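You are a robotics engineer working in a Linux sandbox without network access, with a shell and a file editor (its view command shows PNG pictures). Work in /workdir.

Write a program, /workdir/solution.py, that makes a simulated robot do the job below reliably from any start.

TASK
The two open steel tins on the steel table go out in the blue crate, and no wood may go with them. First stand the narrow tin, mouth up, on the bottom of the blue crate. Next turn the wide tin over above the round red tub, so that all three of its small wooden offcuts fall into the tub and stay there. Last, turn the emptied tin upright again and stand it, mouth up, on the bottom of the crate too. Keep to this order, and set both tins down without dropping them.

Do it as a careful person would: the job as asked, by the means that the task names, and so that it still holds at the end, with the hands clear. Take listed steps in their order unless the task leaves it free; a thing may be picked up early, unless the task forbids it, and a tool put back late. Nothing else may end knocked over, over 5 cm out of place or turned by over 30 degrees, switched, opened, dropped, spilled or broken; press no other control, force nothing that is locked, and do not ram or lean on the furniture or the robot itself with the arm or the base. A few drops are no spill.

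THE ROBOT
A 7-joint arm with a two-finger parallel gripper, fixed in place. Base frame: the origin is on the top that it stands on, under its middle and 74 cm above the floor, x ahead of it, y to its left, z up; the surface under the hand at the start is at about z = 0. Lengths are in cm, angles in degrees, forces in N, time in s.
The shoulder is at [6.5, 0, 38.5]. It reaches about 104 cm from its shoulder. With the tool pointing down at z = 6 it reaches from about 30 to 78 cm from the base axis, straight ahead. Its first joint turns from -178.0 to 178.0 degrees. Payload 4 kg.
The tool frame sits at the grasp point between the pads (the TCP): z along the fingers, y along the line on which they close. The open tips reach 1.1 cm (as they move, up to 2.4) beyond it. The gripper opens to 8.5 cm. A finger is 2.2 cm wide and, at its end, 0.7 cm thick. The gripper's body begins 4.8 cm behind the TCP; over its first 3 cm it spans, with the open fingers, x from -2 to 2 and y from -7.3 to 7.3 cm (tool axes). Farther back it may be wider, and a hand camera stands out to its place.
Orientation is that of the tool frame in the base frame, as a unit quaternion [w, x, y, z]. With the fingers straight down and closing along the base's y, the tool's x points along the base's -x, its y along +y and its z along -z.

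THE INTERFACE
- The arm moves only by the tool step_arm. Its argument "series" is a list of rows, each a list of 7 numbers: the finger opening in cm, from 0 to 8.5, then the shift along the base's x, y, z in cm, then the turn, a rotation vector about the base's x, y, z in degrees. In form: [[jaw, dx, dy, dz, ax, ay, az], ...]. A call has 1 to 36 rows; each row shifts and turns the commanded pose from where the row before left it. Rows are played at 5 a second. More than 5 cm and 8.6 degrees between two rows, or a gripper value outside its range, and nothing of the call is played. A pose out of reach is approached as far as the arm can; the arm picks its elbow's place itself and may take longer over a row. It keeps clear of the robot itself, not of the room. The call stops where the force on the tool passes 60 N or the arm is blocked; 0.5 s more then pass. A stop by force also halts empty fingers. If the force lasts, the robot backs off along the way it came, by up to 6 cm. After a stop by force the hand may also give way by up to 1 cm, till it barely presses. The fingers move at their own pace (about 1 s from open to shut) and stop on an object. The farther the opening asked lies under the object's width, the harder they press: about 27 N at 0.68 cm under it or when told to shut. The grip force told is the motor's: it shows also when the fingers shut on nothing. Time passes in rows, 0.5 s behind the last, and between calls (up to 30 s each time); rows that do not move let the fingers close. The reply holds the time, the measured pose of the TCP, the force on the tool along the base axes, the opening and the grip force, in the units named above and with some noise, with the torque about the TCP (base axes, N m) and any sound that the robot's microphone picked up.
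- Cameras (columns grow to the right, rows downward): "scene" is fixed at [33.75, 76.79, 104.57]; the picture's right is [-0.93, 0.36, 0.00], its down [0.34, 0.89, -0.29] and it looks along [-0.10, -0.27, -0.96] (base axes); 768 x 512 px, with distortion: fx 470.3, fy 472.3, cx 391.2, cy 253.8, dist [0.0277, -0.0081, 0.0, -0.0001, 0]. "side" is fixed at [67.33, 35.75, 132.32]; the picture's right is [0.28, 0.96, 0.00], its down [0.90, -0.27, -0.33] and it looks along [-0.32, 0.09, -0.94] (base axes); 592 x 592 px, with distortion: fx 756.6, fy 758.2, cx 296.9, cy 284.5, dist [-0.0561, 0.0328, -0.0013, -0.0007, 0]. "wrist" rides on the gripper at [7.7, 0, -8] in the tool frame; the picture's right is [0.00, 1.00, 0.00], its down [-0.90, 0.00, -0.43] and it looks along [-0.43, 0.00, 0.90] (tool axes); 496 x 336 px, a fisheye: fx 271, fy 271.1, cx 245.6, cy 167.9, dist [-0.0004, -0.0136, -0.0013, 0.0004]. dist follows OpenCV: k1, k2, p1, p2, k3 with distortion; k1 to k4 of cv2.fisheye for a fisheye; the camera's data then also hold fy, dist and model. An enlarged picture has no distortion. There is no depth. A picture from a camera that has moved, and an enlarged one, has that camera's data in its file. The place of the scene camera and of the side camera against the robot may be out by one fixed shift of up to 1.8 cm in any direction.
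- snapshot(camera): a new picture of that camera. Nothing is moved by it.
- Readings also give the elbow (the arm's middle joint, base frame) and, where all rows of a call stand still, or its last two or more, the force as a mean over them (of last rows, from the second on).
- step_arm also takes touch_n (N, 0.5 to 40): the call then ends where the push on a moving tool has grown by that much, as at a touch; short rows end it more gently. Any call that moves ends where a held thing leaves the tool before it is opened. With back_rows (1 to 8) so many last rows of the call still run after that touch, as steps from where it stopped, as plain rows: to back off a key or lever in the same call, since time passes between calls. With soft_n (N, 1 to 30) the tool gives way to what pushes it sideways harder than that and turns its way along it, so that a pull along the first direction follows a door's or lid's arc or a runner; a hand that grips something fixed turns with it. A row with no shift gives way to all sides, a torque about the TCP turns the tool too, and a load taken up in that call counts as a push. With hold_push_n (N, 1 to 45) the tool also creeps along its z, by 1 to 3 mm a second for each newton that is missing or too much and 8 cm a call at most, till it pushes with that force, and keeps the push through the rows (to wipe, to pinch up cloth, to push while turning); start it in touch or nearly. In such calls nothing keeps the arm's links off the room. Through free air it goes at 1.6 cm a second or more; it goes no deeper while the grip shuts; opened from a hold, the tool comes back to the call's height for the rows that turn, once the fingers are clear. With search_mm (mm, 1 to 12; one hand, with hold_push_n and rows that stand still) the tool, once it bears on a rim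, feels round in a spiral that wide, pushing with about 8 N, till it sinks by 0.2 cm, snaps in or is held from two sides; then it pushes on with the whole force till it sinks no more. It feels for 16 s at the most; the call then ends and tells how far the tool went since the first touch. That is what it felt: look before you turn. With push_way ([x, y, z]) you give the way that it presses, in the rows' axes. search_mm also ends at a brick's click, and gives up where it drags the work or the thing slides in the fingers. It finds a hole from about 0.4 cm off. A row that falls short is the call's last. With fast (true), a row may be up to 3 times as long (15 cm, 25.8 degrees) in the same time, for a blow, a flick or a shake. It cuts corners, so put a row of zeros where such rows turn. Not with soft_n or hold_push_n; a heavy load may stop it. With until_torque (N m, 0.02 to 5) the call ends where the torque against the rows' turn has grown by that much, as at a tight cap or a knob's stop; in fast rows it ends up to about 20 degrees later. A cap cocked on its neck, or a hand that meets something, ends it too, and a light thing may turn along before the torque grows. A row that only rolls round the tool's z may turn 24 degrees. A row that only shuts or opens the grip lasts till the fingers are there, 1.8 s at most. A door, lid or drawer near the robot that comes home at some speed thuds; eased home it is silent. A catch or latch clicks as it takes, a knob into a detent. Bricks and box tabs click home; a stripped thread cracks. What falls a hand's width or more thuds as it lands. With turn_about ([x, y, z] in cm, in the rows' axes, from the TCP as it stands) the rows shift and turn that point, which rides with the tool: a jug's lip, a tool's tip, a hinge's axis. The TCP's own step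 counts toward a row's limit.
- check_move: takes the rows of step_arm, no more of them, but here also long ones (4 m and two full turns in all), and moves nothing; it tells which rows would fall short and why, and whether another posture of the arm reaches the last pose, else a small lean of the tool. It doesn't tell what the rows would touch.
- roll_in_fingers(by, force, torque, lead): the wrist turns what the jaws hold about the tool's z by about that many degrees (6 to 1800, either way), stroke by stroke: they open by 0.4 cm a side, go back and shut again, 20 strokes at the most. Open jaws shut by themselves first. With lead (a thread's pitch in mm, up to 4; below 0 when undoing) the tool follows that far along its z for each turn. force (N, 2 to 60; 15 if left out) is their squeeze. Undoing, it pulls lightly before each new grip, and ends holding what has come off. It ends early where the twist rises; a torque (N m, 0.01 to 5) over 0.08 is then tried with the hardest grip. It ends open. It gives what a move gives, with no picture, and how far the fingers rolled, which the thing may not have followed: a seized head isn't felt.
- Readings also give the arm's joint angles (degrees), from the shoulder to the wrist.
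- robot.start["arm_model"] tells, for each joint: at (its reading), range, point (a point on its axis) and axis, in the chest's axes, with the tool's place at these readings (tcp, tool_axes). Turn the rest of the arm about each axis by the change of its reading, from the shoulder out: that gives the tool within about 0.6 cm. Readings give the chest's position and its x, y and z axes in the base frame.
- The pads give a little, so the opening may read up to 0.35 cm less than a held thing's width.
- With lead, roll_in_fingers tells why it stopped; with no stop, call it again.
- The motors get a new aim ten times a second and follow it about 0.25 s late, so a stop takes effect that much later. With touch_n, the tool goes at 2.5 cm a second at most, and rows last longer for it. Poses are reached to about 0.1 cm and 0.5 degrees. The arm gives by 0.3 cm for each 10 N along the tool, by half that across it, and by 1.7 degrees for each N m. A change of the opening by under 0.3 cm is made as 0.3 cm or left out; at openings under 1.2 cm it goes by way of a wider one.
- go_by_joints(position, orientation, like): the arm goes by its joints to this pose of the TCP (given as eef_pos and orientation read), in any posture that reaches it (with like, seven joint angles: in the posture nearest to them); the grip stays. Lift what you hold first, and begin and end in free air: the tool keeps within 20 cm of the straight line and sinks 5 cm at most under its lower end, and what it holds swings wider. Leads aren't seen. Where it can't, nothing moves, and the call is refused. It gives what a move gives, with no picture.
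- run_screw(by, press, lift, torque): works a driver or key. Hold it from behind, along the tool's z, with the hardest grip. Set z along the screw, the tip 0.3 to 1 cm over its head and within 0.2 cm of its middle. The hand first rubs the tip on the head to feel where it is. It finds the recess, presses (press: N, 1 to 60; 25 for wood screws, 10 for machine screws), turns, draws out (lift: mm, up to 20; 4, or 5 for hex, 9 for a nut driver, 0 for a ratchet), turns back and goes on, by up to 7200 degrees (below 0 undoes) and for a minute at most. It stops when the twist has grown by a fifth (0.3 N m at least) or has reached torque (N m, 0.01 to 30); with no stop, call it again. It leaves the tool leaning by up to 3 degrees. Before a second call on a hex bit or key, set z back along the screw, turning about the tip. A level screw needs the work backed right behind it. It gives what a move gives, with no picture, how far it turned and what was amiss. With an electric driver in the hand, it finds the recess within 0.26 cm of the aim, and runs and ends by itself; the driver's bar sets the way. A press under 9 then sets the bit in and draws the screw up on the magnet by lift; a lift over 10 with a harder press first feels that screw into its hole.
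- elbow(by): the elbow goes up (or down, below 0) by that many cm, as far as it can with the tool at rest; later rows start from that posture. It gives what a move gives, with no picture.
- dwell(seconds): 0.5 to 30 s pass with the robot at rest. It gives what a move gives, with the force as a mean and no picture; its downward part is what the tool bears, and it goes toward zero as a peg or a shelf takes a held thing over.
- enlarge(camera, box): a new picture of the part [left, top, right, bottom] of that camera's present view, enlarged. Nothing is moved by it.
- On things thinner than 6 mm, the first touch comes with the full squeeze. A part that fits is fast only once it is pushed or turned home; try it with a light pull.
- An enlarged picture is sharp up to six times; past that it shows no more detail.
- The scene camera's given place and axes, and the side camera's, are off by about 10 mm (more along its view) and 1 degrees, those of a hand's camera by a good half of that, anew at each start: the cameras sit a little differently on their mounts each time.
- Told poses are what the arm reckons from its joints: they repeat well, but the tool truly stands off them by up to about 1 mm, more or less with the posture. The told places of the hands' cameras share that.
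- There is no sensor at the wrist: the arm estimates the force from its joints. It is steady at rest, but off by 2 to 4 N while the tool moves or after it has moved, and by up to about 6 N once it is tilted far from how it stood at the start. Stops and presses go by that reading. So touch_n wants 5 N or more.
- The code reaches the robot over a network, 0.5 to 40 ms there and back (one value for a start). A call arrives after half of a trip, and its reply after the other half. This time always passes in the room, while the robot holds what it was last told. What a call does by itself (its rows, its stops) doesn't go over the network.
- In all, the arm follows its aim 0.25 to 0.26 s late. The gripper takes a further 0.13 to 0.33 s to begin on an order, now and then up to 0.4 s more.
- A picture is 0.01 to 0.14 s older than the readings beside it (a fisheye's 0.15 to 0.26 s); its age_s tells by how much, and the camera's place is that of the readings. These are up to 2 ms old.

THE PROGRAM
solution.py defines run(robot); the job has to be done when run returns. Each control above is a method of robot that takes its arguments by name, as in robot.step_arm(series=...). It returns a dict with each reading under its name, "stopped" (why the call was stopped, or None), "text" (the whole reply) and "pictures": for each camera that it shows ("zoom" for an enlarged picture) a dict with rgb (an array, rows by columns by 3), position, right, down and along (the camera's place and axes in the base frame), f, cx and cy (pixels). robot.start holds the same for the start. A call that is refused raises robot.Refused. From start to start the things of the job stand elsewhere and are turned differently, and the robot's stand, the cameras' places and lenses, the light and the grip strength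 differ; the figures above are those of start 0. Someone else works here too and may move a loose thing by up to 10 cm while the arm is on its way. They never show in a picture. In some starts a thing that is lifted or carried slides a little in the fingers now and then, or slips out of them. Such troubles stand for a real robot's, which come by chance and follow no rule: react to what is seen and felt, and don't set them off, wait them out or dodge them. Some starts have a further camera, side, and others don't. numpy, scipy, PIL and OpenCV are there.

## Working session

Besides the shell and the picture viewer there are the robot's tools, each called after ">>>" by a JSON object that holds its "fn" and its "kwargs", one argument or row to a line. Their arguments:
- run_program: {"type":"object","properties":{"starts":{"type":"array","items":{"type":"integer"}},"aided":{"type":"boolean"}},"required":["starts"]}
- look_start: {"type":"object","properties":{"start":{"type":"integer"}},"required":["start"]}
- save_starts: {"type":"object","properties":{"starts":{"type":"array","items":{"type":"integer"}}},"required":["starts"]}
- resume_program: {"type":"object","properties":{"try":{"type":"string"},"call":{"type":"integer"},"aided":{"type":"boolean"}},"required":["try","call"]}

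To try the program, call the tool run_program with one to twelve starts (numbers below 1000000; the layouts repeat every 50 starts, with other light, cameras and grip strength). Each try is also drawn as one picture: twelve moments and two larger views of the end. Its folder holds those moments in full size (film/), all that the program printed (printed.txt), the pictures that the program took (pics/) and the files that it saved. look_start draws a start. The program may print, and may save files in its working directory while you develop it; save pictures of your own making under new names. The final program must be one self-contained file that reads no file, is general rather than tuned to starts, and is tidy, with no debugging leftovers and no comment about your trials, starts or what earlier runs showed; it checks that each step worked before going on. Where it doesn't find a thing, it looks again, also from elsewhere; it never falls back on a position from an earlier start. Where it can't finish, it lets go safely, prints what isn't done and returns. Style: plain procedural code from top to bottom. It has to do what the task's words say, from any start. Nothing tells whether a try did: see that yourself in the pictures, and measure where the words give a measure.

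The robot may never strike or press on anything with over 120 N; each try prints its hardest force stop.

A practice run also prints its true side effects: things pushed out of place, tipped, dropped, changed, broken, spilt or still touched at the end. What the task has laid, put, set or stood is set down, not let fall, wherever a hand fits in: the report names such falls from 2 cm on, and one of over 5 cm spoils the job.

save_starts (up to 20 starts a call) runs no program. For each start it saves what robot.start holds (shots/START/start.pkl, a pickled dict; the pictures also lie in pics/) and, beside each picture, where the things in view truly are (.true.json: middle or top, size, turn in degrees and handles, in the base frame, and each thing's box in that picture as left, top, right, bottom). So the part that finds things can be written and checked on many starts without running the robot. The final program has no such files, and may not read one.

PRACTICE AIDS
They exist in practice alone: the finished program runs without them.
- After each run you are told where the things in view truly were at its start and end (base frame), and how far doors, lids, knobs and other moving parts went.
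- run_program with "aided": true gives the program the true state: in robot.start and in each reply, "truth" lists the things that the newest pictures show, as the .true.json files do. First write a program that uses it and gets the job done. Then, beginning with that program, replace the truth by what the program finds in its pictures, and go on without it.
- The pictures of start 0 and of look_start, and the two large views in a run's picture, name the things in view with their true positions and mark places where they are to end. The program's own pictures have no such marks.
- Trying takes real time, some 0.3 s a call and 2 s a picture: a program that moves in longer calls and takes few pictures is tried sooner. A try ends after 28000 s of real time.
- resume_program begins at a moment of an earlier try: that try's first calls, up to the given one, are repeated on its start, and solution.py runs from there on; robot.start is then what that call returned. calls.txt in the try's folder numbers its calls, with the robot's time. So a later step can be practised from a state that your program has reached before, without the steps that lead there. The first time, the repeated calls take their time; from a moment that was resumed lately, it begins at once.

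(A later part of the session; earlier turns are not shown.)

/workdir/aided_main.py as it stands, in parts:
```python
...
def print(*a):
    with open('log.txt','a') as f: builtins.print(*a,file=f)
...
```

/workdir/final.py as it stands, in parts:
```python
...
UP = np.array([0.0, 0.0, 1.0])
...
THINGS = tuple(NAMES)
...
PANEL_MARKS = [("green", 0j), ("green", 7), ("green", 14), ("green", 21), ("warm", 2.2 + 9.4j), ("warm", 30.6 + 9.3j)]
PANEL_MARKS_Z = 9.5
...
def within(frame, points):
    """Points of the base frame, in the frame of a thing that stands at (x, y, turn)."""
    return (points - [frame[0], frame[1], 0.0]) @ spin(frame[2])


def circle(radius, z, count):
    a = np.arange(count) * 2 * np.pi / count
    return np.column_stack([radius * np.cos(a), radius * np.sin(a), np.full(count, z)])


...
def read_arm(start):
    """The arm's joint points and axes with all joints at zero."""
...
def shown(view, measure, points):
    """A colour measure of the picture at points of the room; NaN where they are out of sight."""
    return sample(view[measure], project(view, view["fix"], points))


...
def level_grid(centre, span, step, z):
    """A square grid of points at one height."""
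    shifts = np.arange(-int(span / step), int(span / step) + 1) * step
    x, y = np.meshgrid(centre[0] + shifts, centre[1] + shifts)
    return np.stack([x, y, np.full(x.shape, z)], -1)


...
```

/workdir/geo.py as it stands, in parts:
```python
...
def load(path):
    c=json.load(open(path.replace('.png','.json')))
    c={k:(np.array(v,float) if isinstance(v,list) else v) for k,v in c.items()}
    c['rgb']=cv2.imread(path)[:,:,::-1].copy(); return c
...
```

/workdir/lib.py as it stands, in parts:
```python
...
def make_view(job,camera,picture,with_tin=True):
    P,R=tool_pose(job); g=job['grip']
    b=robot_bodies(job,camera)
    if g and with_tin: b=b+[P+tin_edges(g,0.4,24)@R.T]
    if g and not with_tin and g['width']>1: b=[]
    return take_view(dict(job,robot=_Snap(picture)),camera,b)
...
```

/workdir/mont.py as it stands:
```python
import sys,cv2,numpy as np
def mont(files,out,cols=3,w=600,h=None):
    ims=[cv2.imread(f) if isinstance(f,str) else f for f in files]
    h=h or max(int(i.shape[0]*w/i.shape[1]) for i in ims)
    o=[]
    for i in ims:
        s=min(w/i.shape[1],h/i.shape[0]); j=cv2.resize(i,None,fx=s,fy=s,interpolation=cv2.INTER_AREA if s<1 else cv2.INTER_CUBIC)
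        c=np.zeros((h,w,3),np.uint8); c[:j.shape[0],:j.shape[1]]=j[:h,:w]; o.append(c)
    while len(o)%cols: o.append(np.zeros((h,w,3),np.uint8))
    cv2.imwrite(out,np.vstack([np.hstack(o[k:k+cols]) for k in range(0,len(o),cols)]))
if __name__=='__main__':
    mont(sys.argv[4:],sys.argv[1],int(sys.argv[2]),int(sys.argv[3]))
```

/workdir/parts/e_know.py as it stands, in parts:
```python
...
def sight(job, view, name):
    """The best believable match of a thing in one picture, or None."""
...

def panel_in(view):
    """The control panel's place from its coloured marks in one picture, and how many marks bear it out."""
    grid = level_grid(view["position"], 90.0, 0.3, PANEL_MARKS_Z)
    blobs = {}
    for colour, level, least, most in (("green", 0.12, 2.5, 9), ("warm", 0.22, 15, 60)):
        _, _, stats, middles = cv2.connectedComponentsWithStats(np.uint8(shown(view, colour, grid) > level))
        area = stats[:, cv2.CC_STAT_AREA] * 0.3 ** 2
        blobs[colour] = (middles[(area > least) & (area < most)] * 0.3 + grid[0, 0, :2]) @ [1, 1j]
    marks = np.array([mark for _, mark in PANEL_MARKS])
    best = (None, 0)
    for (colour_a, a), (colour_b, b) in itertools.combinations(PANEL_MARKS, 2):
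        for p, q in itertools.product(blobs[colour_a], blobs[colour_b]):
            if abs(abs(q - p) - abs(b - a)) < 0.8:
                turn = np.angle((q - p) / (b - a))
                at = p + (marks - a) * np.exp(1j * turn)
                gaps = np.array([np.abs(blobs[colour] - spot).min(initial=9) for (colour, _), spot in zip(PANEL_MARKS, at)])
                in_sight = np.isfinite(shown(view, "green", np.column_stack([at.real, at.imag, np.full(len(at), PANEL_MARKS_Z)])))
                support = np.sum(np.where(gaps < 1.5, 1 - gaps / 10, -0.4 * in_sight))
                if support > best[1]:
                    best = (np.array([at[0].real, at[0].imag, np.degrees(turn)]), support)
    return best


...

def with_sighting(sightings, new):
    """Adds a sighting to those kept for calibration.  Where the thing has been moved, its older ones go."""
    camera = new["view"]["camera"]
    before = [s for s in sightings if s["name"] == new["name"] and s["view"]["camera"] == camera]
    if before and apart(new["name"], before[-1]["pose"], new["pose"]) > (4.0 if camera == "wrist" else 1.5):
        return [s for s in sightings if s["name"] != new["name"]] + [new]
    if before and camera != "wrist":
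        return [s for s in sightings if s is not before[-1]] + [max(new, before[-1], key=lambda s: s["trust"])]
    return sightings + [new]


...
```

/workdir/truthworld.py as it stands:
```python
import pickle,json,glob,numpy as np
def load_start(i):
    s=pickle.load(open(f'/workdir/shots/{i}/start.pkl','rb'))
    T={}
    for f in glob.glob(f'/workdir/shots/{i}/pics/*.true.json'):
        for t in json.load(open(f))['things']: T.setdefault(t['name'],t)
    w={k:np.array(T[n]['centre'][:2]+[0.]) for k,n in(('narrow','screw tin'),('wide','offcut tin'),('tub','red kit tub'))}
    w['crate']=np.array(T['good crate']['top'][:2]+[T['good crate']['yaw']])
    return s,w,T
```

>>> {"fn": "run_program", "kwargs": {
  "starts": [109,110,111,112,113,114,115,116]
}}

```text
start 109: the program ran to its end; ended at 254 s after 206 calls; force stops 0; side effects: none; picture: runs/019_start109/film.png
truly, at the start (base frame, cm): screw tin middle [84.4, 38.5, 4.5], turned 131.0 degrees; good crate top [44.0, 42.0, 1.2], turned 0.0 degrees; offcut tin middle [46.8, 18.7, 3.8], turned 10.0 degrees; red kit tub middle [52.6, 0.6, 2.5], turned -93.0 degrees; beech offcut middle [46.7, 16.5, 1.1], turned 10.0 degrees; beech offcut middle [46.8, 18.7, 1.1], turned 10.0 degrees; beech offcut middle [46.9, 20.9, 1.1], turned 10.0 degrees; blue crate middle [44.0, 42.0, 8.5], turned 0.0 degrees
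truly, at the end (base frame, cm): screw tin middle [55.5, 45.0, 5.7], turned 125.0 degrees; good crate top [44.0, 42.0, 1.2], turned 0.0 degrees; offcut tin middle [36.7, 47.1, 5.0], turned -5.0 degrees; red kit tub middle [52.5, 0.4, 2.5], turned -93.0 degrees; beech offcut middle [50.3, 0.4, 1.3], turned 25.0 degrees; beech offcut middle [54.8, 0.1, 1.1], turned -176.0 degrees; beech offcut middle [50.2, -2.4, 2.2], turned 156.0 degrees; blue crate middle [44.0, 42.0, 8.5], turned 0.0 degrees; short beech rail middle [16.1, 31.8, 0.9], turned 88.0 degrees
truly, parts that move: lane A step key slides from 0 (shut) to 5 (open) mm: -0 at the start, -0 to -0 on the way, -0 at the end; main switch turns from 0 (shut) to 90 (open) degrees: 90 at the start, 90 to 90 on the way, 90 at the end; lane B step key slides from 0 (shut) to 5 (open) mm: -0 at the start, -0 to -0 on the way, -0 at the end; lane C step key slides from 0 (shut) to 5 (open) mm: -0 at the start, -0 to -0 on the way, -0 at the end; mode switch turns from 0 (shut) to 60 (open) degrees: 0 at the start, 0 to 0 on the way, 0 at the end; lane D step key slides from 0 (shut) to 5 (open) mm: -0 at the start, -0 to -0 on the way, -0 at the end; reset key slides from 0 (shut) to 5 (open) mm: -0 at the start, -0 to -0 on the way, -0 at the end; side conveyor step key slides from 0 (shut) to 5 (open) mm: -0 at the start, -0 to -0 on the way, -0 at the end
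cwd /workdir/runs/019_start109 faults ['slip5_narrow', 'slip5_wide']
Done.

start 110: the program ran to its end; ended at 229 s after 196 calls; force stops 0; side effects: none; picture: runs/019_start110/film.png
truly, at the start (base frame, cm): screw tin middle [70.2, 46.8, 4.5], turned 47.0 degrees; good crate top [44.0, 42.0, 1.2], turned 0.0 degrees; offcut tin middle [86.6, 23.8, 3.8], turned -171.0 degrees; red kit tub middle [44.8, 1.5, 2.5], turned 117.0 degrees; beech offcut middle [86.8, 26.0, 1.1], turned -171.0 degrees; beech offcut middle [86.6, 23.8, 1.1], turned -171.0 degrees; beech offcut middle [86.4, 21.6, 1.1], turned -171.0 degrees; blue crate middle [44.0, 42.0, 8.5], turned 0.0 degrees; short beech rail middle [16.1, 31.8, 0.9], turned 88.0 degrees
truly, at the end (base frame, cm): screw tin middle [32.6, 47.7, 5.7], turned 79.0 degrees; good crate top [44.0, 42.0, 1.2], turned 0.0 degrees; offcut tin middle [46.8, 46.5, 5.0], turned -116.0 degrees; red kit tub middle [44.9, 1.2, 2.5], turned 117.0 degrees; beech offcut middle [44.6, 3.6, 1.1], turned -121.0 degrees; beech offcut middle [43.3, -2.3, 2.6], turned 105.0 degrees; beech offcut middle [46.4, -0.7, 1.1], turned -62.0 degrees; blue crate middle [44.0, 42.0, 8.5], turned 0.0 degrees; short beech rail middle [16.1, 31.8, 0.9], turned 88.0 degrees
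truly, parts that move: lane A step key slides from 0 (shut) to 5 (open) mm: -0 at the start, -0 to -0 on the way, -0 at the end; lane B step key slides from 0 (shut) to 5 (open) mm: -0 at the start, -0 to -0 on the way, -0 at the end; main switch turns from 0 (shut) to 90 (open) degrees: 90 at the start, 90 to 90 on the way, 90 at the end; lane C step key slides from 0 (shut) to 5 (open) mm: -0 at the start, -0 to -0 on the way, -0 at the end; mode switch turns from 0 (shut) to 60 (open) degrees: 0 at the start, 0 to 0 on the way, 0 at the end; walking beam slides from 0 (shut) to 67 (open) mm: 0 at the start, 0 to 0 on the way, 0 at the end; beam lift slides from 0 (shut) to 61 (open) mm: -0 at the start, -0 to -0 on the way, -0 at the end; lane D step key slides from 0 (shut) to 5 (open) mm: -0 at the start, -0 to -0 on the way, -0 at the end
cwd /workdir/runs/019_start110 faults ['early_narrow', 'early_wide', 'crate_narrow', 'tub', 'crate_wide']
Done.

start 111: the program ran to its end; ended at 225 s after 188 calls; force stops 0; side effects: none; picture: runs/019_start111/film.png
truly, at the start (base frame, cm): screw tin middle [65.1, 20.8, 4.5], turned -131.0 degrees; good crate top [44.0, 42.0, 1.2], turned 0.0 degrees; offcut tin middle [86.5, 20.4, 3.8], turned -112.0 degrees; red kit tub middle [49.1, 5.9, 2.5], turned 23.0 degrees; beech offcut middle [84.7, 21.7, 1.1], turned -112.0 degrees; beech offcut middle [86.5, 20.4, 1.1], turned -112.0 degrees; beech offcut middle [88.3, 19.1, 1.1], turned -112.0 degrees; short beech rail middle [16.1, 31.8, 0.9], turned 88.0 degrees; blue crate middle [44.0, 42.0, 8.5], turned 0.0 degrees; short beech rail middle [7.9, 30.9, 0.9], turned 90.0 degrees; short beech rail middle [-0.3, 32.0, 0.9], turned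 89.0 degrees
truly, at the end (base frame, cm): screw tin middle [54.0, 37.3, 5.7], turned 133.0 degrees; good crate top [44.0, 42.0, 1.2], turned 0.0 degrees; offcut tin middle [44.1, 46.0, 5.0], turned -75.0 degrees; red kit tub middle [49.1, 5.6, 2.5], turned 22.0 degrees; beech offcut middle [50.2, 2.6, 1.1], turned -161.0 degrees; beech offcut middle [46.4, 6.1, 1.1], turned -101.0 degrees; beech offcut middle [50.7, 5.9, 1.3], turned -155.0 degrees; blue crate middle [44.0, 42.0, 8.5], turned 0.0 degrees; short beech rail middle [16.1, 31.8, 0.9], turned 88.0 degrees
truly, parts that move: lane A step key slides from 0 (shut) to 5 (open) mm: -0 at the start, -0 to -0 on the way, -0 at the end; lane B step key slides from 0 (shut) to 5 (open) mm: -0 at the start, -0 to -0 on the way, -0 at the end; main switch turns from 0 (shut) to 90 (open) degrees: 90 at the start, 90 to 90 on the way, 90 at the end; lane C step key slides from 0 (shut) to 5 (open) mm: -0 at the start, -0 to -0 on the way, -0 at the end; lane D step key slides from 0 (shut) to 5 (open) mm: -0 at the start, -0 to -0 on the way, -0 at the end; mode switch turns from 0 (shut) to 60 (open) degrees: 0 at the start, 0 to 0 on the way, 0 at the end
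cwd /workdir/runs/019_start111 faults ['late2_narrow', 'late2_wide']
Done.

start 112: the program ran to its end; ended at 240 s after 174 calls; force stops 0; side effects: none; picture: runs/019_start112/film.png
truly, at the start (base frame, cm): screw tin middle [74.0, 39.3, 4.5], turned 125.0 degrees; good crate top [40.2, 32.0, 1.2], turned 81.0 degrees; offcut tin middle [89.4, 25.4, 3.8], turned -147.0 degrees; red kit tub middle [82.1, 0.6, 2.5], turned -5.0 degrees; beech offcut middle [88.7, 27.4, 1.1], turned -147.0 degrees; beech offcut middle [89.4, 25.4, 1.1], turned -147.0 degrees; beech offcut middle [90.1, 23.4, 1.1], turned -147.0 degrees; blue crate middle [40.2, 32.0, 8.5], turned 81.0 degrees; short beech rail middle [16.1, 31.8, 0.9], turned 88.0 degrees
truly, at the end (base frame, cm): screw tin middle [37.3, 43.0, 5.7], turned -171.0 degrees; good crate top [40.2, 32.0, 1.2], turned 81.0 degrees; offcut tin middle [42.9, 32.0, 5.0], turned -89.0 degrees; red kit tub middle [81.9, 0.3, 2.5], turned -5.0 degrees; beech offcut middle [84.1, -1.0, 1.3], turned 149.0 degrees; beech offcut middle [80.4, 0.6, 2.0], turned 160.0 degrees; beech offcut middle [81.9, -2.8, 2.4], turned 101.0 degrees; blue crate middle [40.2, 32.0, 8.5], turned 81.0 degrees; short beech rail middle [16.1, 31.8, 0.9], turned 88.0 degrees
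truly, parts that move: lane A step key slides from 0 (shut) to 5 (open) mm: -0 at the start, -0 to -0 on the way, -0 at the end; lane B step key slides from 0 (shut) to 5 (open) mm: -0 at the start, -0 to -0 on the way, -0 at the end; main switch turns from 0 (shut) to 90 (open) degrees: 90 at the start, 90 to 90 on the way, 90 at the end; lane C step key slides from 0 (shut) to 5 (open) mm: -0 at the start, -0 to -0 on the way, -0 at the end; mode switch turns from 0 (shut) to 60 (open) degrees: 0 at the start, 0 to 0 on the way, 0 at the end; lane D step key slides from 0 (shut) to 5 (open) mm: -0 at the start, -0 to -0 on the way, -0 at the end; walking beam slides from 0 (shut) to 67 (open) mm: 0 at the start, 0 to 0 on the way, 0 at the end; reset key slides from 0 (shut) to 5 (open) mm: -0 at the start, -0 to -0 on the way, -0 at the end
cwd /workdir/runs/019_start112 faults ['late4_narrow', 'late4_wide', 'noside']
Done.

start 113: the program ran to its end; ended at 69 s after 45 calls; force stops 0; side effects: none; picture: runs/019_start113/film.png
truly, at the start (base frame, cm): screw tin middle [84.9, 23.3, 4.5], turned 124.0 degrees; good crate top [44.0, 42.0, 1.2], turned 0.0 degrees; offcut tin middle [55.5, 19.3, 3.8], turned 8.0 degrees; red kit tub middle [70.5, -2.3, 2.5], turned -98.0 degrees; beech offcut middle [55.3, 17.2, 1.1], turned 8.0 degrees; beech offcut middle [55.5, 19.3, 1.1], turned 8.0 degrees; beech offcut middle [55.7, 21.4, 1.1], turned 8.0 degrees; blue crate middle [44.0, 42.0, 8.5], turned 0.0 degrees
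truly, at the end (base frame, cm): screw tin middle [84.9, 23.3, 4.5], turned 124.0 degrees; good crate top [44.0, 42.0, 1.2], turned 0.0 degrees; offcut tin middle [55.5, 19.3, 3.8], turned 8.0 degrees; red kit tub middle [70.5, -2.3, 2.5], turned -98.0 degrees; beech offcut middle [55.3, 17.2, 1.1], turned 8.0 degrees; beech offcut middle [55.5, 19.3, 1.1], turned 8.0 degrees; beech offcut middle [55.7, 21.4, 1.1], turned 8.0 degrees
truly, parts that move: lane A step key slides from 0 (shut) to 5 (open) mm: -0 at the start, -0 to -0 on the way, -0 at the end; lane B step key slides from 0 (shut) to 5 (open) mm: -0 at the start, -0 to -0 on the way, -0 at the end
cwd /workdir/runs/019_start113 faults ['late9_narrow', 'late9_wide']
Giving up: the arm has no way to take the narrow tin and do its errand
Not done: the narrow tin does not stand in the crate; the wide tin does not stand in the crate; the wide tin is not emptied.

start 114: the program ran to its end; ended at 221 s after 184 calls; force stops 0; side effects: none; picture: runs/019_start114/film.png
truly, at the start (base frame, cm): screw tin middle [61.7, -6.7, 4.5], turned -159.0 degrees; good crate top [76.1, 31.5, 1.2], turned -137.0 degrees; offcut tin middle [46.2, -1.5, 3.8], turned 112.0 degrees; red kit tub middle [49.8, 47.8, 2.5], turned 144.0 degrees; beech offcut middle [48.4, -1.2, 1.1], turned 112.0 degrees; beech offcut middle [46.2, -1.5, 1.1], turned 112.0 degrees; beech offcut middle [44.1, -1.9, 1.1], turned 112.0 degrees; lane A step key middle [37.8, -10.2, 9.5], slid to -0.0 (shut 0.0, open 0.5); lane B step key middle [32.9, -15.2, 9.5], slid to -0.0 (shut 0.0, open 0.5); main switch middle [42.8, -18.7, 10.0], turned to 90.0 degrees (shut 0.0, open 90.0)
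truly, at the end (base frame, cm): screw tin middle [73.4, 24.9, 5.7], turned -87.0 degrees; good crate top [76.1, 31.5, 1.2], turned -137.0 degrees; offcut tin middle [79.2, 42.9, 5.0], turned -92.0 degrees; red kit tub middle [49.6, 48.0, 2.5], turned 145.0 degrees; beech offcut middle [50.1, 51.2, 1.3], turned 179.0 degrees; beech offcut middle [52.6, 49.8, 2.4], turned -157.0 degrees; beech offcut middle [51.1, 45.4, 1.1], turned 44.0 degrees; blue crate middle [76.1, 31.5, 8.5], turned -137.0 degrees
truly, parts that move: lane A step key slides from 0 (shut) to 5 (open) mm: -0 at the start, -0 to -0 on the way, -0 at the end; lane B step key slides from 0 (shut) to 5 (open) mm: -0 at the start, -0 to -0 on the way, -0 at the end; main switch turns from 0 (shut) to 90 (open) degrees: 90 at the start, 90 to 90 on the way, 90 at the end; lane C step key slides from 0 (shut) to 5 (open) mm: -0 at the start, -0 to -0 on the way, -0 at the end; mode switch turns from 0 (shut) to 60 (open) degrees: 0 at the start, 0 to 0 on the way, 0 at the end; lane D step key slides from 0 (shut) to 5 (open) mm: -0 at the start, -0 to -0 on the way, -0 at the end; reset key slides from 0 (shut) to 5 (open) mm: -0 at the start, -0 to -0 on the way, -0 at the end; side conveyor step key slides from 0 (shut) to 5 (open) mm: -0 at the start, -0 to -0 on the way, -0 at the end
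cwd /workdir/runs/019_start114 faults ['wall_narrow', 'wall_wide']
Done.

start 115: the program ran to its end; ended at 152 s after 101 calls; force stops 0; side effects: none; picture: runs/019_start115/film.png
truly, at the start (base frame, cm): screw tin middle [78.8, 51.2, 4.5], turned -61.0 degrees; good crate top [35.9, 27.5, 1.2], turned -87.0 degrees; offcut tin middle [84.7, 16.1, 3.8], turned 35.0 degrees; red kit tub middle [45.2, -3.1, 2.5], turned -94.0 degrees; beech offcut middle [85.5, 14.1, 1.1], turned 36.0 degrees; beech offcut middle [84.7, 16.1, 1.1], turned 36.0 degrees; beech offcut middle [83.9, 18.1, 1.1], turned 36.0 degrees; blue crate middle [35.9, 27.5, 8.5], turned -87.0 degrees
truly, at the end (base frame, cm): screw tin middle [31.8, 38.4, 5.7], turned -1.0 degrees; good crate top [35.9, 27.5, 1.2], turned -87.0 degrees; offcut tin middle [84.7, 16.1, 3.8], turned 36.0 degrees; red kit tub middle [45.2, -3.1, 2.5], turned -94.0 degrees; beech offcut middle [85.5, 14.1, 1.1], turned 36.0 degrees; beech offcut middle [84.7, 16.2, 1.1], turned 36.0 degrees; beech offcut middle [83.9, 18.1, 1.1], turned 36.0 degrees; lane A step key middle [95.5, 34.0, 9.5], slid to -0.0 (shut 0.0, open 0.5); lane B step key middle [102.5, 34.0, 9.5], slid to -0.0 (shut 0.0, open 0.5); main switch middle [98.0, 43.5, 10.0], turned to 90.0 degrees (shut 0.0, open 90.0); lane C step key middle [109.5, 34.0, 9.5], slid to -0.0 (shut 0.0, open 0.5)
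truly, parts that move: lane A step key slides from 0 (shut) to 5 (open) mm: -0 at the start, -0 to -0 on the way, -0 at the end; lane B step key slides from 0 (shut) to 5 (open) mm: -0 at the start, -0 to -0 on the way, -0 at the end; main switch turns from 0 (shut) to 90 (open) degrees: 90 at the start, 90 to 90 on the way, 90 at the end; lane C step key slides from 0 (shut) to 5 (open) mm: -0 at the start, -0 to -0 on the way, -0 at the end; mode switch turns from 0 (shut) to 60 (open) degrees: 0 at the start, 0 to 0 on the way, 0 at the end; lane D step key slides from 0 (shut) to 5 (open) mm: -0 at the start, -0 to -0 on the way, -0 at the end; reset key slides from 0 (shut) to 5 (open) mm: -0 at the start, -0 to -0 on the way, -0 at the end; walking beam slides from 0 (shut) to 67 (open) mm: 0 at the start, 0 to 0 on the way, 0 at the end
cwd /workdir/runs/019_start115 faults ['giveup']
Giving up: injected
Not done: the wide tin does not stand in the crate; the wide tin is not emptied.

start 116: the program ran to its end; ended at 244 s after 176 calls; force stops 0; side effects: none; picture: runs/019_start116/film.png
truly, at the start (base frame, cm): screw tin middle [56.0, -6.5, 4.5], turned 107.0 degrees; good crate top [82.4, 26.5, 1.2], turned -138.0 degrees; offcut tin middle [45.7, 17.7, 3.8], turned 109.0 degrees; red kit tub middle [54.3, 42.0, 2.5], turned 176.0 degrees; beech offcut middle [47.8, 17.9, 1.1], turned 109.0 degrees; beech offcut middle [45.7, 17.7, 1.1], turned 109.0 degrees; beech offcut middle [43.5, 17.5, 1.1], turned 109.0 degrees; main switch middle [42.8, -18.7, 10.0], turned to 90.0 degrees (shut 0.0, open 90.0); lane A step key middle [37.8, -10.3, 9.5], slid to -0.0 (shut 0.0, open 0.5); lane B step key middle [32.9, -15.2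, 9.5], slid to -0.0 (shut 0.0, open 0.5); lane C step key middle [27.9, -20.2, 9.5], slid to -0.0 (shut 0.0, open 0.5); mode switch middle [32.0, -28.5, 9.9], turned to 0.0 degrees (shut 0.0, open 60.0); lane D step key middle [23.0, -25.1, 9.5], slid to -0.0 (shut 0.0, open 0.5); reset key middle [25.6, -33.0, 9.5], slid to -0.0 (shut 0.0, open 0.5)
truly, at the end (base frame, cm): screw tin middle [79.5, 19.9, 5.7], turned -175.0 degrees; good crate top [82.4, 26.5, 1.2], turned -138.0 degrees; offcut tin middle [86.2, 37.4, 5.0], turned -133.0 degrees; red kit tub middle [54.2, 42.0, 2.5], turned 176.0 degrees; beech offcut middle [52.0, 41.4, 1.3], turned -173.0 degrees; beech offcut middle [56.2, 43.8, 1.3], turned -140.0 degrees; beech offcut middle [54.1, 46.0, 2.5], turned -141.0 degrees; blue crate middle [82.4, 26.5, 8.5], turned -138.0 degrees
truly, parts that move: main switch turns from 0 (shut) to 90 (open) degrees: 90 at the start, 90 to 90 on the way, 90 at the end; lane A step key slides from 0 (shut) to 5 (open) mm: -0 at the start, -0 to -0 on the way, -0 at the end; lane B step key slides from 0 (shut) to 5 (open) mm: -0 at the start, -0 to -0 on the way, -0 at the end; lane C step key slides from 0 (shut) to 5 (open) mm: -0 at the start, -0 to -0 on the way, -0 at the end; mode switch turns from 0 (shut) to 60 (open) degrees: 0 at the start, 0 to 0 on the way, 0 at the end; lane D step key slides from 0 (shut) to 5 (open) mm: -0 at the start, -0 to -0 on the way, -0 at the end; reset key slides from 0 (shut) to 5 (open) mm: -0 at the start, -0 to -0 on the way, -0 at the end; side conveyor step key slides from 0 (shut) to 5 (open) mm: -0 at the start, -0 to -0 on the way, -0 at the end
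cwd /workdir/runs/019_start116 faults ['slip8_narrow', 'slip8_wide', 'noside']
Done.
```

```bash
cd /workdir && cut -c1-230 runs/019_start113/log.txt
```

```text
 survey
  look 6.1s moved inf | cr sc 0.99/0.8 [45.5, 39.2, -0.7] | tu si 0.89/1.0 [71.0, -1.7, 0.0] | na si 0.88/1.0 [85.4, 24.0, 0.0] | wi wr 0.63/1.0 [56.1, 19.7, 0.0]
  note_panel 0.1s (np.True_, array([101.07,  33.56,  10.09]))
  search
  >5 step_ t12 n19 [47.2 16.8 55. ] [ -7  22 -36  58   0 102  78] F [0 1 0] o 8.53  
  >6 step_ t16 n18 [52.7 21.9 54.9] [ 17  10 -22  77  24  70 -42] F [ 0  0 -2] o 8.53  
  look 0.8s moved 1.7 | cr sc 0.99/0.8 [45.5, 39.2, -0.7] | tu si 0.89/1.0 [71.0, -1.7, 0.0] | na si 0.88/1.0 [85.4, 24.0, 0.0] | wi wr 0.73/1.0 [54.7, 18.8, 0.0]
  note_panel 0.2s (np.True_, array([101.07,  33.56,  10.07]))
  >11 step_ t21 n11 [40.7 36.9 32.9] [ 29  25 -31  95  26  53 -46] F [-1  1 -1] o 8.53  
  look 0.8s moved 0.2 | cr sc 0.99/0.6 [45.5, 39.2, -0.7] | tu si 0.89/1.0 [71.0, -1.7, 0.0] | na si 0.88/1.0 [85.4, 24.0, 0.0] | wi wr 0.71/1.0 [54.9, 18.7, 0.0]
  >16 step_ t27 n20 [70.4  3.7 33. ] [ 11  52   2  41  13  88 -94] F [-1  1  1] o 8.53  
  look 0.8s moved 3.9 | cr sc 1.00/0.8 [45.5, 39.2, -0.7] | tu wr 0.85/1.0 [69.9, -1.7, 0.0] | na sc 0.82/1.0 [85.8, 20.1, 0.0] | wi wr 0.53/0.4 [54.9, 19.7, 0.0]
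  >21 step_ t33 n17 [71.2 -1.4 24.2] [-17  48 -28  73  23  50  -4] F [0 0 0] o 8.53  
  >22 step_ t37 n17 [71.6 -6.6 14.9] [-23  76 -51  36  35  85 106] F [0 1 0] o 8.53  
  look 0.7s moved 1.5 | cr sc 1.00/0.8 [45.5, 39.2, -0.7] | tu wr 0.85/1.0 [70.9, -2.9, 0.0] | na sc 0.85/1.0 [85.8, 20.1, 0.0] | wi si 0.73/1.0 [56.0, 19.9, 0.0]
  unwind
   >27 step_ t47 n9 [71.6 -6.6 35.1] [-10  68  77   2 -90 117 114] F [1 0 1] o 8.53  
   >28 go_by t54 n0 [45.8 -4.  45. ] [-2  1  4 99  0 64  0] F [ 0 -1 -1] o 8.53  
  >29 step_ t57 n11 [51.2 17.7 32.9] [ 12  19 -12 101   5  46  -1] F [0 0 1] o 8.53  
  look 0.8s moved 1.7 | cr sc 0.99/0.8 [45.5, 39.2, -0.7] | tu wr 0.69/1.0 [69.8, -2.8, 0.0] | na sc 0.86/1.0 [85.8, 20.1, 0.0] | wi wr 0.76/1.0 [54.9, 18.5, 0.0]
  >34 step_ t61 n9 [74.1 17.7 33. ] [12 38 -5 74  7 38 -8] F [-1  0 -1] o 8.53  
  look 0.8s moved 3.1 | cr sc 0.99/0.8 [45.5, 39.2, -0.7] | tu si 0.89/1.0 [71.0, -1.7, 0.0] | na wr 0.75/1.0 [84.2, 22.8, 0.0] | wi wr 0.57/0.5 [54.9, 18.6, 0.0]
  calibrate 0.4s True n22 {'scene': [2.0, 1.1, -1.2, -0.5, 0.1, -0.8], 'wrist': [-0.2, -0.3, -0.6, 0.5, -0.4, 0.0], 'side': [0.1, 0.5, -0.6, -0.2, -0.2, -0.0]}
  note_panel 0.2s (np.False_, array([ 121.28,   34.12, -179.9 ]))
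 find narrow
  look 0.8s moved 0.2 | cr sc 1.00/0.8 [43.9, 41.8, 0.3] | tu si 0.89/1.0 [70.5, -2.4, 0.0] | na wr 0.85/1.0 [84.8, 23.3, 0.0] | wi wr 0.62/0.6 [55.2, 19.2, 0.0]
 pick narrow
  >43 elbow t66 n0 [74.1 17.6 33. ] [13 38 -4 74  7 38 -8] F [-1  1  0] o 8.53  
  plan_errand 0.0s None
  unwind
   >44 step_ t67 n3 [74.  17.6 40. ] [12 35 -5 66  6 49 -7] F [ 1  0 -1] o 8.53  
   >45 go_by t69 n0 [44.7 10.  45. ] [12  1 -2 99  0 64  0] F [ 1 -1  0] o 8.53  
  plan_errand 0.0s None
 let_go
```

View /workdir/runs/019_start113/film.png

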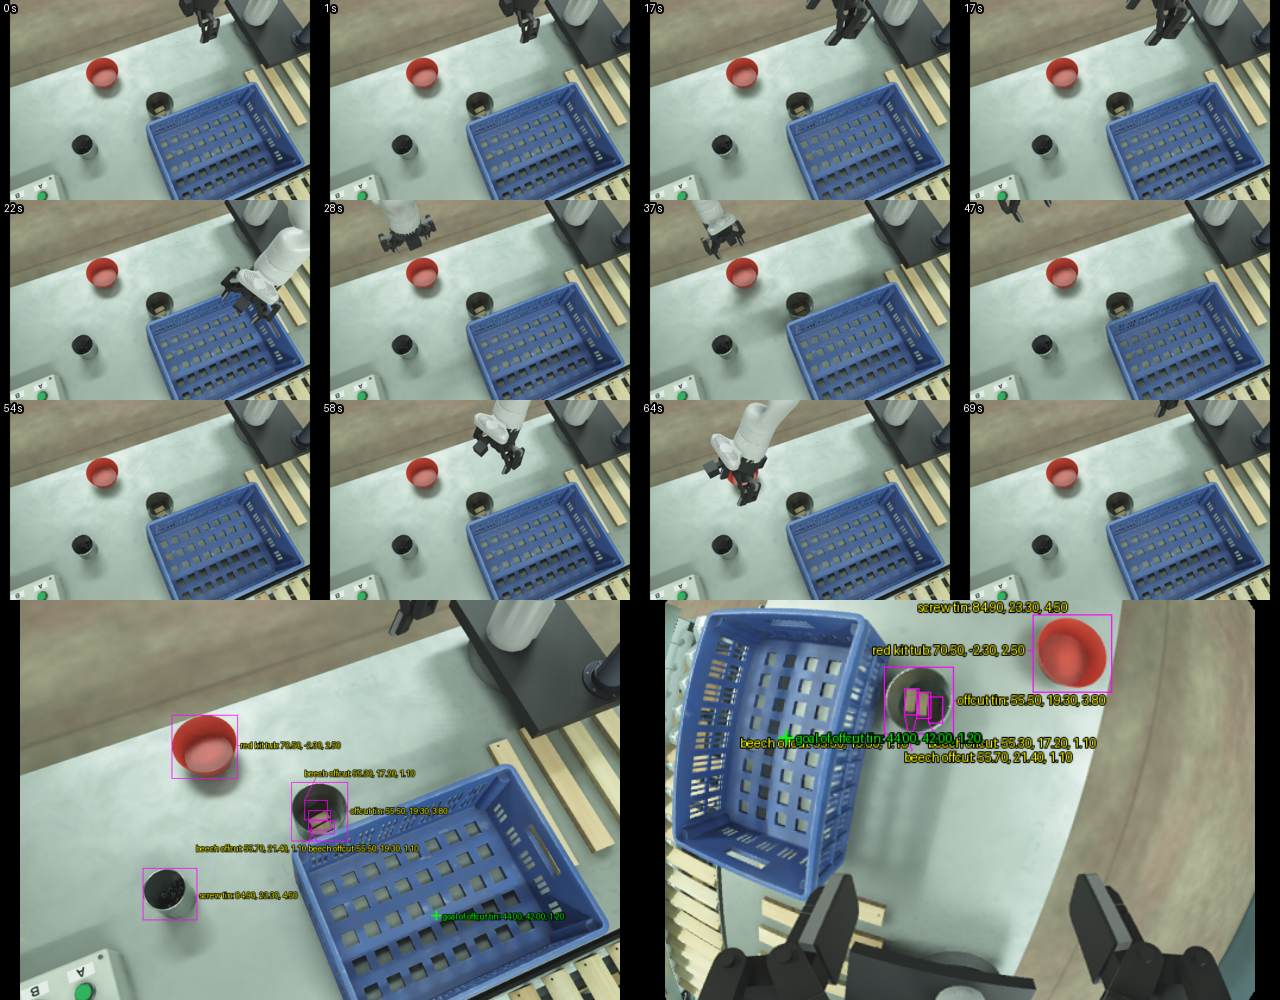

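```bash
cd /workdir && cat replay.py | head -50; ls runs/019_start113/pics | head -20; cat > pan2.py <<'EOF'
import pickle,sys,numpy as np,cv2
exec(open('final.py').read())
d=pickle.load(open(sys.argv[1]+'/log.pkl','rb'))
ims=[]
for s in d['shots'][:6]:
    im=s['picture']['rgb']; ims.append(cv2.resize(im,(int(im.shape[1]*420/im.shape[0]),420)))
W=max(sum(i.shape[1] for i in ims[:3]),sum(i.shape[1] for i in ims[3:]))
rows=[np.hstack(ims[:3]),np.hstack(ims[3:])]
cv2.imwrite('/tmp/p.png',np.vstack(rows)[...,::-1])
EOF
python3 pan2.py runs/019_start113
```

```text
# replays all looks of logged runs through the present perception code; compares with the truth
from lib import *
import lib,copy,os
class Fake:
    def __init__(s): s.g=None
    def dwell(s,seconds): return s.g[0]['reading']
    def snapshot(s,camera): return {'pictures':{camera:[x for x in s.g if x['camera']==camera][0]['picture']}}
def replay(d,noside,verbose=False):
    cache=d+'/shots.pkl'
    L=pickle.load(open(d+'/log.pkl','rb')); T=true_start(d)
    groups=[]
    for s in L['shots']:
        if not s['with_tin']: continue
        if s['camera']=='scene': groups.append([])
        groups[-1].append(s)
    txt=open(d+'/log.txt').read(); nsurvey=txt[:txt.index('calibrate')].count(' look ')
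    cams=[c for c in L['fix'] if not(noside and c=='side')]
    job={'robot':Fake(),'arm':read_arm(L['start']),'fix':{c:np.zeros(6) for c in cams},'world':{},'seen':{},'grip':None,'poured':False}
    S=[]; errs=[]; mv=[]; lifted=set(); cal=None
    for k,g in enumerate(groups):
        job['robot'].g=g; job['grip']=g[0]['grip']
        if job['grip']:
            lifted.add(job['grip']['tin']); job['world'][job['grip']['tin']]=g[0]['world'][job['grip']['tin']]
        elif k>=nsurvey:
            for n in lifted: 
                if apart(n,job['world'][n],g[0]['world'][n])>5: job['world'][n]=g[0]['world'][n]
        m=look(job)
        if k<nsurvey:
            for new in job['sightings']: S=with_sighting(S,new) if k else S+[new]
        if k==nsurvey-1:
            ok=calibrate(job,S); cal=[apart(n,job['world'][n],T[n]) for n in THINGS]
        if k>=nsurvey:
            errs.append([apart(n,job['world'][n],T[n]) if n not in lifted and not(n=='tub' and g[0]['poured']) else 0 for n in THINGS]); mv.append(m)
            if verbose: print(k,'%.1f'%m,[(n,s['view']['camera'],round(float(s['score']),2),round(float(s['seen']),2),s['pose'].round(1).tolist()) for n,s in job['seen'].items()])
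    print(d[9:].ljust(11),ok,'cal',np.round(cal,1),'worst',np.max(errs,0).round(1),'moved %.1f'%max(mv),job['fix']['scene'].round(1),flush=True)
if __name__=='__main__':
    for d in sorted(sum([glob.glob(a) for a in sys.argv[2:]],[])): replay(d,'n' in sys.argv[1],'v' in sys.argv[1])
000_scene.json
000_scene.png
000_side.json
000_side.png
000_wrist.json
000_wrist.png
002_scene.json
002_scene.png
003_wrist.json
003_wrist.png
004_side.json
004_side.png
010_scene.json
010_scene.png
011_wrist.json
011_wrist.png
012_side.json
012_side.png
015_scene.json
015_scene.png
```

View /tmp/p.png

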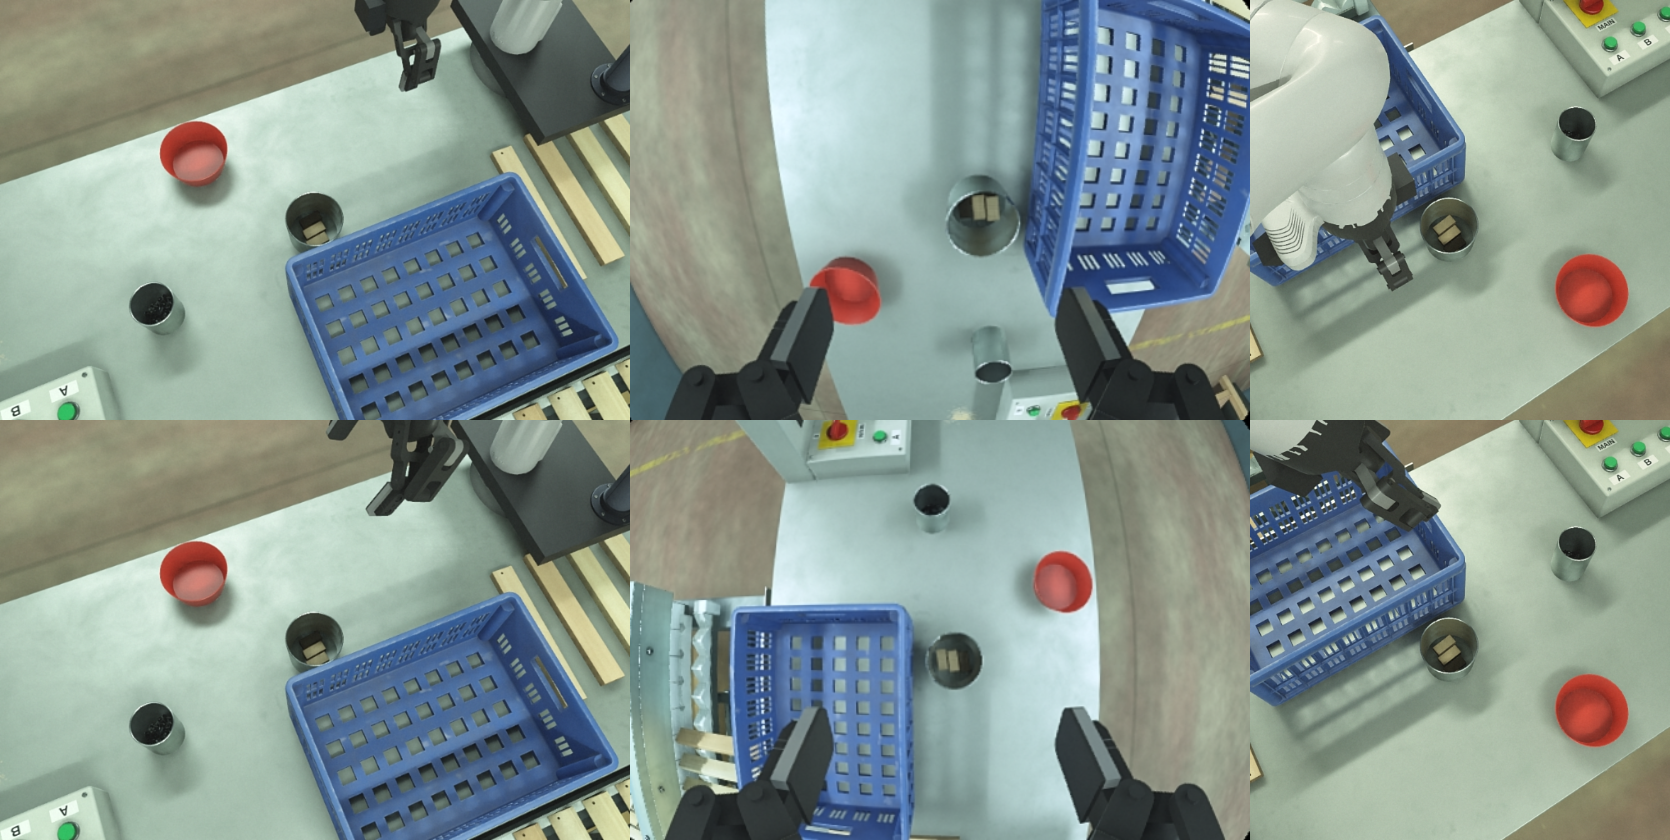

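```bash
cd /workdir && cat lib.py; ls runs | wc -l; ls runs/019_start113; grep -h "note_panel" runs/01[4-9]_*/log.txt | wc -l; for d in runs/01[7-9]_*; do grep note_panel $d/log.txt | tail -1; done
```

```text
import sys,time,glob,pickle,numpy as np
from truthworld import *
from mont import mont
exec(''.join(open(f).read() for f in sorted(glob.glob('/workdir/parts/[a-e]_*.py'))))
np.set_printoptions(suppress=True,linewidth=200,precision=3)
TN={'screw tin':'narrow','offcut tin':'wide','red kit tub':'tub'}
def tworld(truth):
    w={}
    for t in truth:
        if t['name'] in TN:
            n=TN[t['name']]; w[n]=np.array(t['centre'][:2]+[t['foot_top_z'][0]])
        if t['name']=='good crate': w['crate']=np.array(t['top'][:2]+[t['yaw']])
    return w
class _Snap:
    def __init__(s,p): s.p=p
    def snapshot(s,camera): return {'pictures':{camera:s.p}}
def make_view(job,camera,picture,with_tin=True):
    P,R=tool_pose(job); g=job['grip']
    b=robot_bodies(job,camera)
    if g and with_tin: b=b+[P+tin_edges(g,0.4,24)@R.T]
    if g and not with_tin and g['width']>1: b=[]
    return take_view(dict(job,robot=_Snap(picture)),camera,b)
import json,re
def true_start(d):
    k=int(re.search(r'start(\d+)',d).group(1))%50
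    T=[]
    for f in glob.glob('/workdir/shots/%d/**/*.true.json'%k,recursive=True):
        j=json.load(open(f)); T+=[v for v in j.values() if isinstance(v,list)][0]
    return tworld(T)
77
calls.txt
film
film.png
log.pkl
log.txt
pics
printed.txt
solution.py
132
  note_panel 0.2s (np.True_, array([ 33.98,  19.49, -90.02]))
  note_panel 0.2s (np.True_, array([  37.88,  -10.37, -135.08]))
  note_panel 0.3s (np.True_, array([100.27,  33.76,   0.54]))
  note_panel 0.3s (np.True_, array([99.95, 34.26,  0.28]))
  note_panel 0.2s (np.True_, array([ 80.99, -32.71, -44.86]))
  note_panel 0.3s (np.True_, array([90.7 , 34.01, -0.03]))
  note_panel 0.3s (np.True_, array([ 34.03,  19.57, -89.72]))
  note_panel 0.5s (np.True_, array([95.47, 33.99,  0.02]))
  note_panel 0.3s (np.True_, array([100.72,  34.15,   0.1 ]))
  note_panel 0.3s (np.True_, array([100.75,  33.84,  -0.13]))
  note_panel 0.3s (np.True_, array([100.38,  33.92,  -0.43]))
  note_panel 0.3s (np.True_, array([100.31,  34.06,   0.23]))
  note_panel 0.5s (np.True_, array([100.46,  34.13,   0.19]))
  note_panel 0.4s (np.False_, array([100.59,  32.46,  11.2 ]))
  note_panel 0.3s (np.True_, array([99.63, 33.96,  0.2 ]))
  note_panel 0.2s (np.True_, array([100.33,  33.66,   0.09]))
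  note_panel 0.2s (np.True_, array([100.47,  34.14,  -0.4 ]))
  note_panel 0.2s (np.False_, array([ 121.28,   34.12, -179.9 ]))
  note_panel 0.2s (np.True_, array([  37.82,  -10.23, -135.01]))
  note_panel 0.2s (np.True_, array([95.36, 34.25,  0.1 ]))
  note_panel 0.1s (np.True_, array([  37.8 ,  -10.15, -135.05]))
```

```bash
cd /workdir && python3 - <<'EOF'
p='parts/e_know.py'; s=open(p).read()
a=s.index('def panel_in(view):'); b=s.index('def with_sighting')
new='''def whole_patches(view, colour, level, least, most):
    """Middles (x + iy) of the patches of a colour at the height of the panel's marks that are wholly in sight."""
    step = 0.3
    grid = level_grid(view["position"], 90.0, step, PANEL_MARKS_Z)
    _, _, stats, middles = cv2.connectedComponentsWithStats(np.uint8(~(shown(view, colour, grid) <= level)))
    area = stats[:, cv2.CC_STAT_AREA] * step ** 2
    return (middles[(area > least) & (area < most)] * step + grid[0, 0, :2]) @ [1, 1j]


def panel_matches(view):
    """Places of the control panel that fit two marks in a picture, each with how many marks bear it out."""
    patches = {"green": whole_patches(view, "green", 0.12, 2.5, 9), "warm": whole_patches(view, "warm", 0.22, 15, 60)}
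    marks = np.array([mark for _, mark in PANEL_MARKS])
    for (colour_a, a), (colour_b, b) in itertools.combinations(PANEL_MARKS, 2):
        for p, q in itertools.product(patches[colour_a], patches[colour_b]):
            if abs(abs(q - p) - abs(b - a)) < 0.8:
                turn = np.angle((q - p) / (b - a))
                at = p + (marks - a) * np.exp(1j * turn)
                gaps = np.array([np.abs(patches[colour] - spot).min(initial=9) for (colour, _), spot in zip(PANEL_MARKS, at)])
                around = np.column_stack([at.real, at.imag, 0 * gaps])[:, None] + circle(3.0, PANEL_MARKS_Z, 8)
                in_sight = np.isfinite(shown(view, "green", around)).all(1)
                yield np.array([at[0].real, at[0].imag, np.degrees(turn)]), np.where(gaps < 1.5, 1 - gaps / 5, -0.6 * in_sight).sum()


def note_panel(job, views):
    """Notes the control panel's place from the best of some pictures; tells whether that place is sure.

    The work area lies off the end where the row of keys begins, which settles the row's direction.
    """
    middle = np.mean([pose * [1, 1, 0] for name, pose in job["world"].items() if name in THINGS] or [0 * UP], 0)
    matches = [(frame, support) for view in views for frame, support in panel_matches(view) if within(frame, middle)[0] < -5]
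    frame, support = max(matches, key=lambda match: match[1], default=(None, 0))
    if support > 2.3:
        job["world"]["panel"] = frame
    return support > 3.3


'''
open(p,'w').write(s[:a]+new+s[b:])
EOF
cat > pan3.py <<'EOF'
from lib import *
K=np.array([[100.5,34,0],[95.5,34,0],[90.5,34,0],[34,19.5,-90],[37.8,-10.25,-135],[81,-32.7,-45]])
for d in sorted(sum([glob.glob(a) for a in sys.argv[1:]],[])):
    L=pickle.load(open(d+'/log.pkl','rb')); txt=open(d+'/log.txt').read()
    n=txt[:txt.index('calibrate')].count('note_panel')
    groups=[]
    for s in L['shots']:
        if s['camera']=='scene': groups.append([])
        groups[-1].append(s)
    out=[]
    for cal,cams in ((0,3),(1,3),(1,2)):
        job={'arm':read_arm(L['start']),'fix':{c:f*cal for c,f in L['fix'].items()},'world':{k:v for k,v in groups[2][0]['world'].items() if k!='panel'},'grip':None}
        views=[]
        for g in groups[:n]:
            job['reading']=g[0]['reading']; views+=[make_view(job,s['camera'],s['picture']) for s in g[:cams]]
        r=note_panel(job,views); f=job['world'].get('panel')
        if f is None: out.append('-- none --'.ljust(26)); continue
        e=f-K; e=e[np.argmin(np.hypot(e[:,0],e[:,1])+abs(e[:,2]))]
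        out.append(('%d %s'%(r,e.round(1).tolist())).ljust(26))
    print(d[5:].ljust(16),n,*out,flush=True)
EOF
export OMP_NUM_THREADS=1 OPENBLAS_NUM_THREADS=1; python3 pan3.py 'runs/01[7-9]_*'
```

```text
017_start100     2 1 [-2.3, -0.2, 0.3]        1 [-0.1, 0.2, 0.1]         1 [-0.1, 0.2, 0.1]        
017_start1031    2 1 [0.2, 0.2, 0.1]          1 [0.1, -0.1, -0.1]        1 [0.1, -0.1, -0.1]       
017_start151     3 1 [-2.1, -0.2, 0.5]        1 [-0.2, -0.2, 0.5]        1 [-0.2, -0.2, 0.5]       
017_start222     2 1 [-1.3, -2.0, -0.6]       1 [-0.5, 0.3, 0.3]         1 [-0.5, 0.0, -0.0]       
017_start238     2 1 [-1.3, 0.8, -0.0]        1 [-0.0, -0.0, 0.1]        1 [-0.0, -0.0, 0.1]       
017_start252     2 1 [-0.3, -1.7, -0.9]       1 [0.2, 0.0, -0.0]         1 [0.2, 0.0, -0.0]        
017_start339     2 1 [0.2, 0.1, -0.2]         1 [0.0, 0.1, 0.3]          1 [0.0, 0.1, 0.3]         
017_start353     4 1 [0.1, 0.6, -0.4]         1 [-0.0, -0.0, 0.0]        1 [-0.0, -0.0, 0.0]       
017_start454     2 1 [1.1, 1.2, 0.7]          1 [0.2, 0.1, 0.1]          1 [0.2, 0.1, 0.1]         
017_start555     2 1 [-1.0, -0.2, -0.0]       1 [0.2, -0.2, -0.1]        1 [0.2, -0.2, -0.1]       
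017_start656     3 0 [-1.7, -1.8, 4.2]        0 [-0.1, -0.5, 3.4]        0 [-0.1, -0.5, 3.4]       
017_start757     2 1 [0.1, -1.8, 0.3]         1 [-0.2, 0.1, 0.2]         1 [-0.2, 0.1, 0.2]        
018_start108     4 1 [0.6, 0.5, 0.6]          1 [-0.0, 0.1, 0.2]         1 [-0.0, 0.1, 0.2]        
019_start109     4 -- none --                 -- none --                 -- none --                
019_start110     3 1 [-0.3, 0.2, 0.8]         1 [-0.9, -0.0, 0.2]        1 [-0.9, -0.0, 0.2]       
019_start111     2 1 [0.8, -1.5, 1.0]         1 [-0.2, -0.3, 0.1]        0 [-0.1, -0.6, 3.6]       
019_start112     2 1 [-0.3, 0.2, 0.8]         1 [-0.0, 0.1, -0.4]        1 [-0.0, 0.1, -0.4]       
019_start113     2 -- none --                 -- none --                 -- none --                
019_start114     2 1 [1.4, -0.0, -0.1]        1 [0.0, 0.0, -0.0]         1 [0.0, 0.0, -0.0]        
019_start115     2 1 [-1.5, 0.2, -0.6]        1 [-0.1, 0.3, 0.1]         1 [-0.1, 0.3, 0.1]        
019_start116     2 1 [0.7, 0.4, 0.4]          1 [0.0, 0.1, -0.1]         1 [0.0, 0.1, -0.1]        
```

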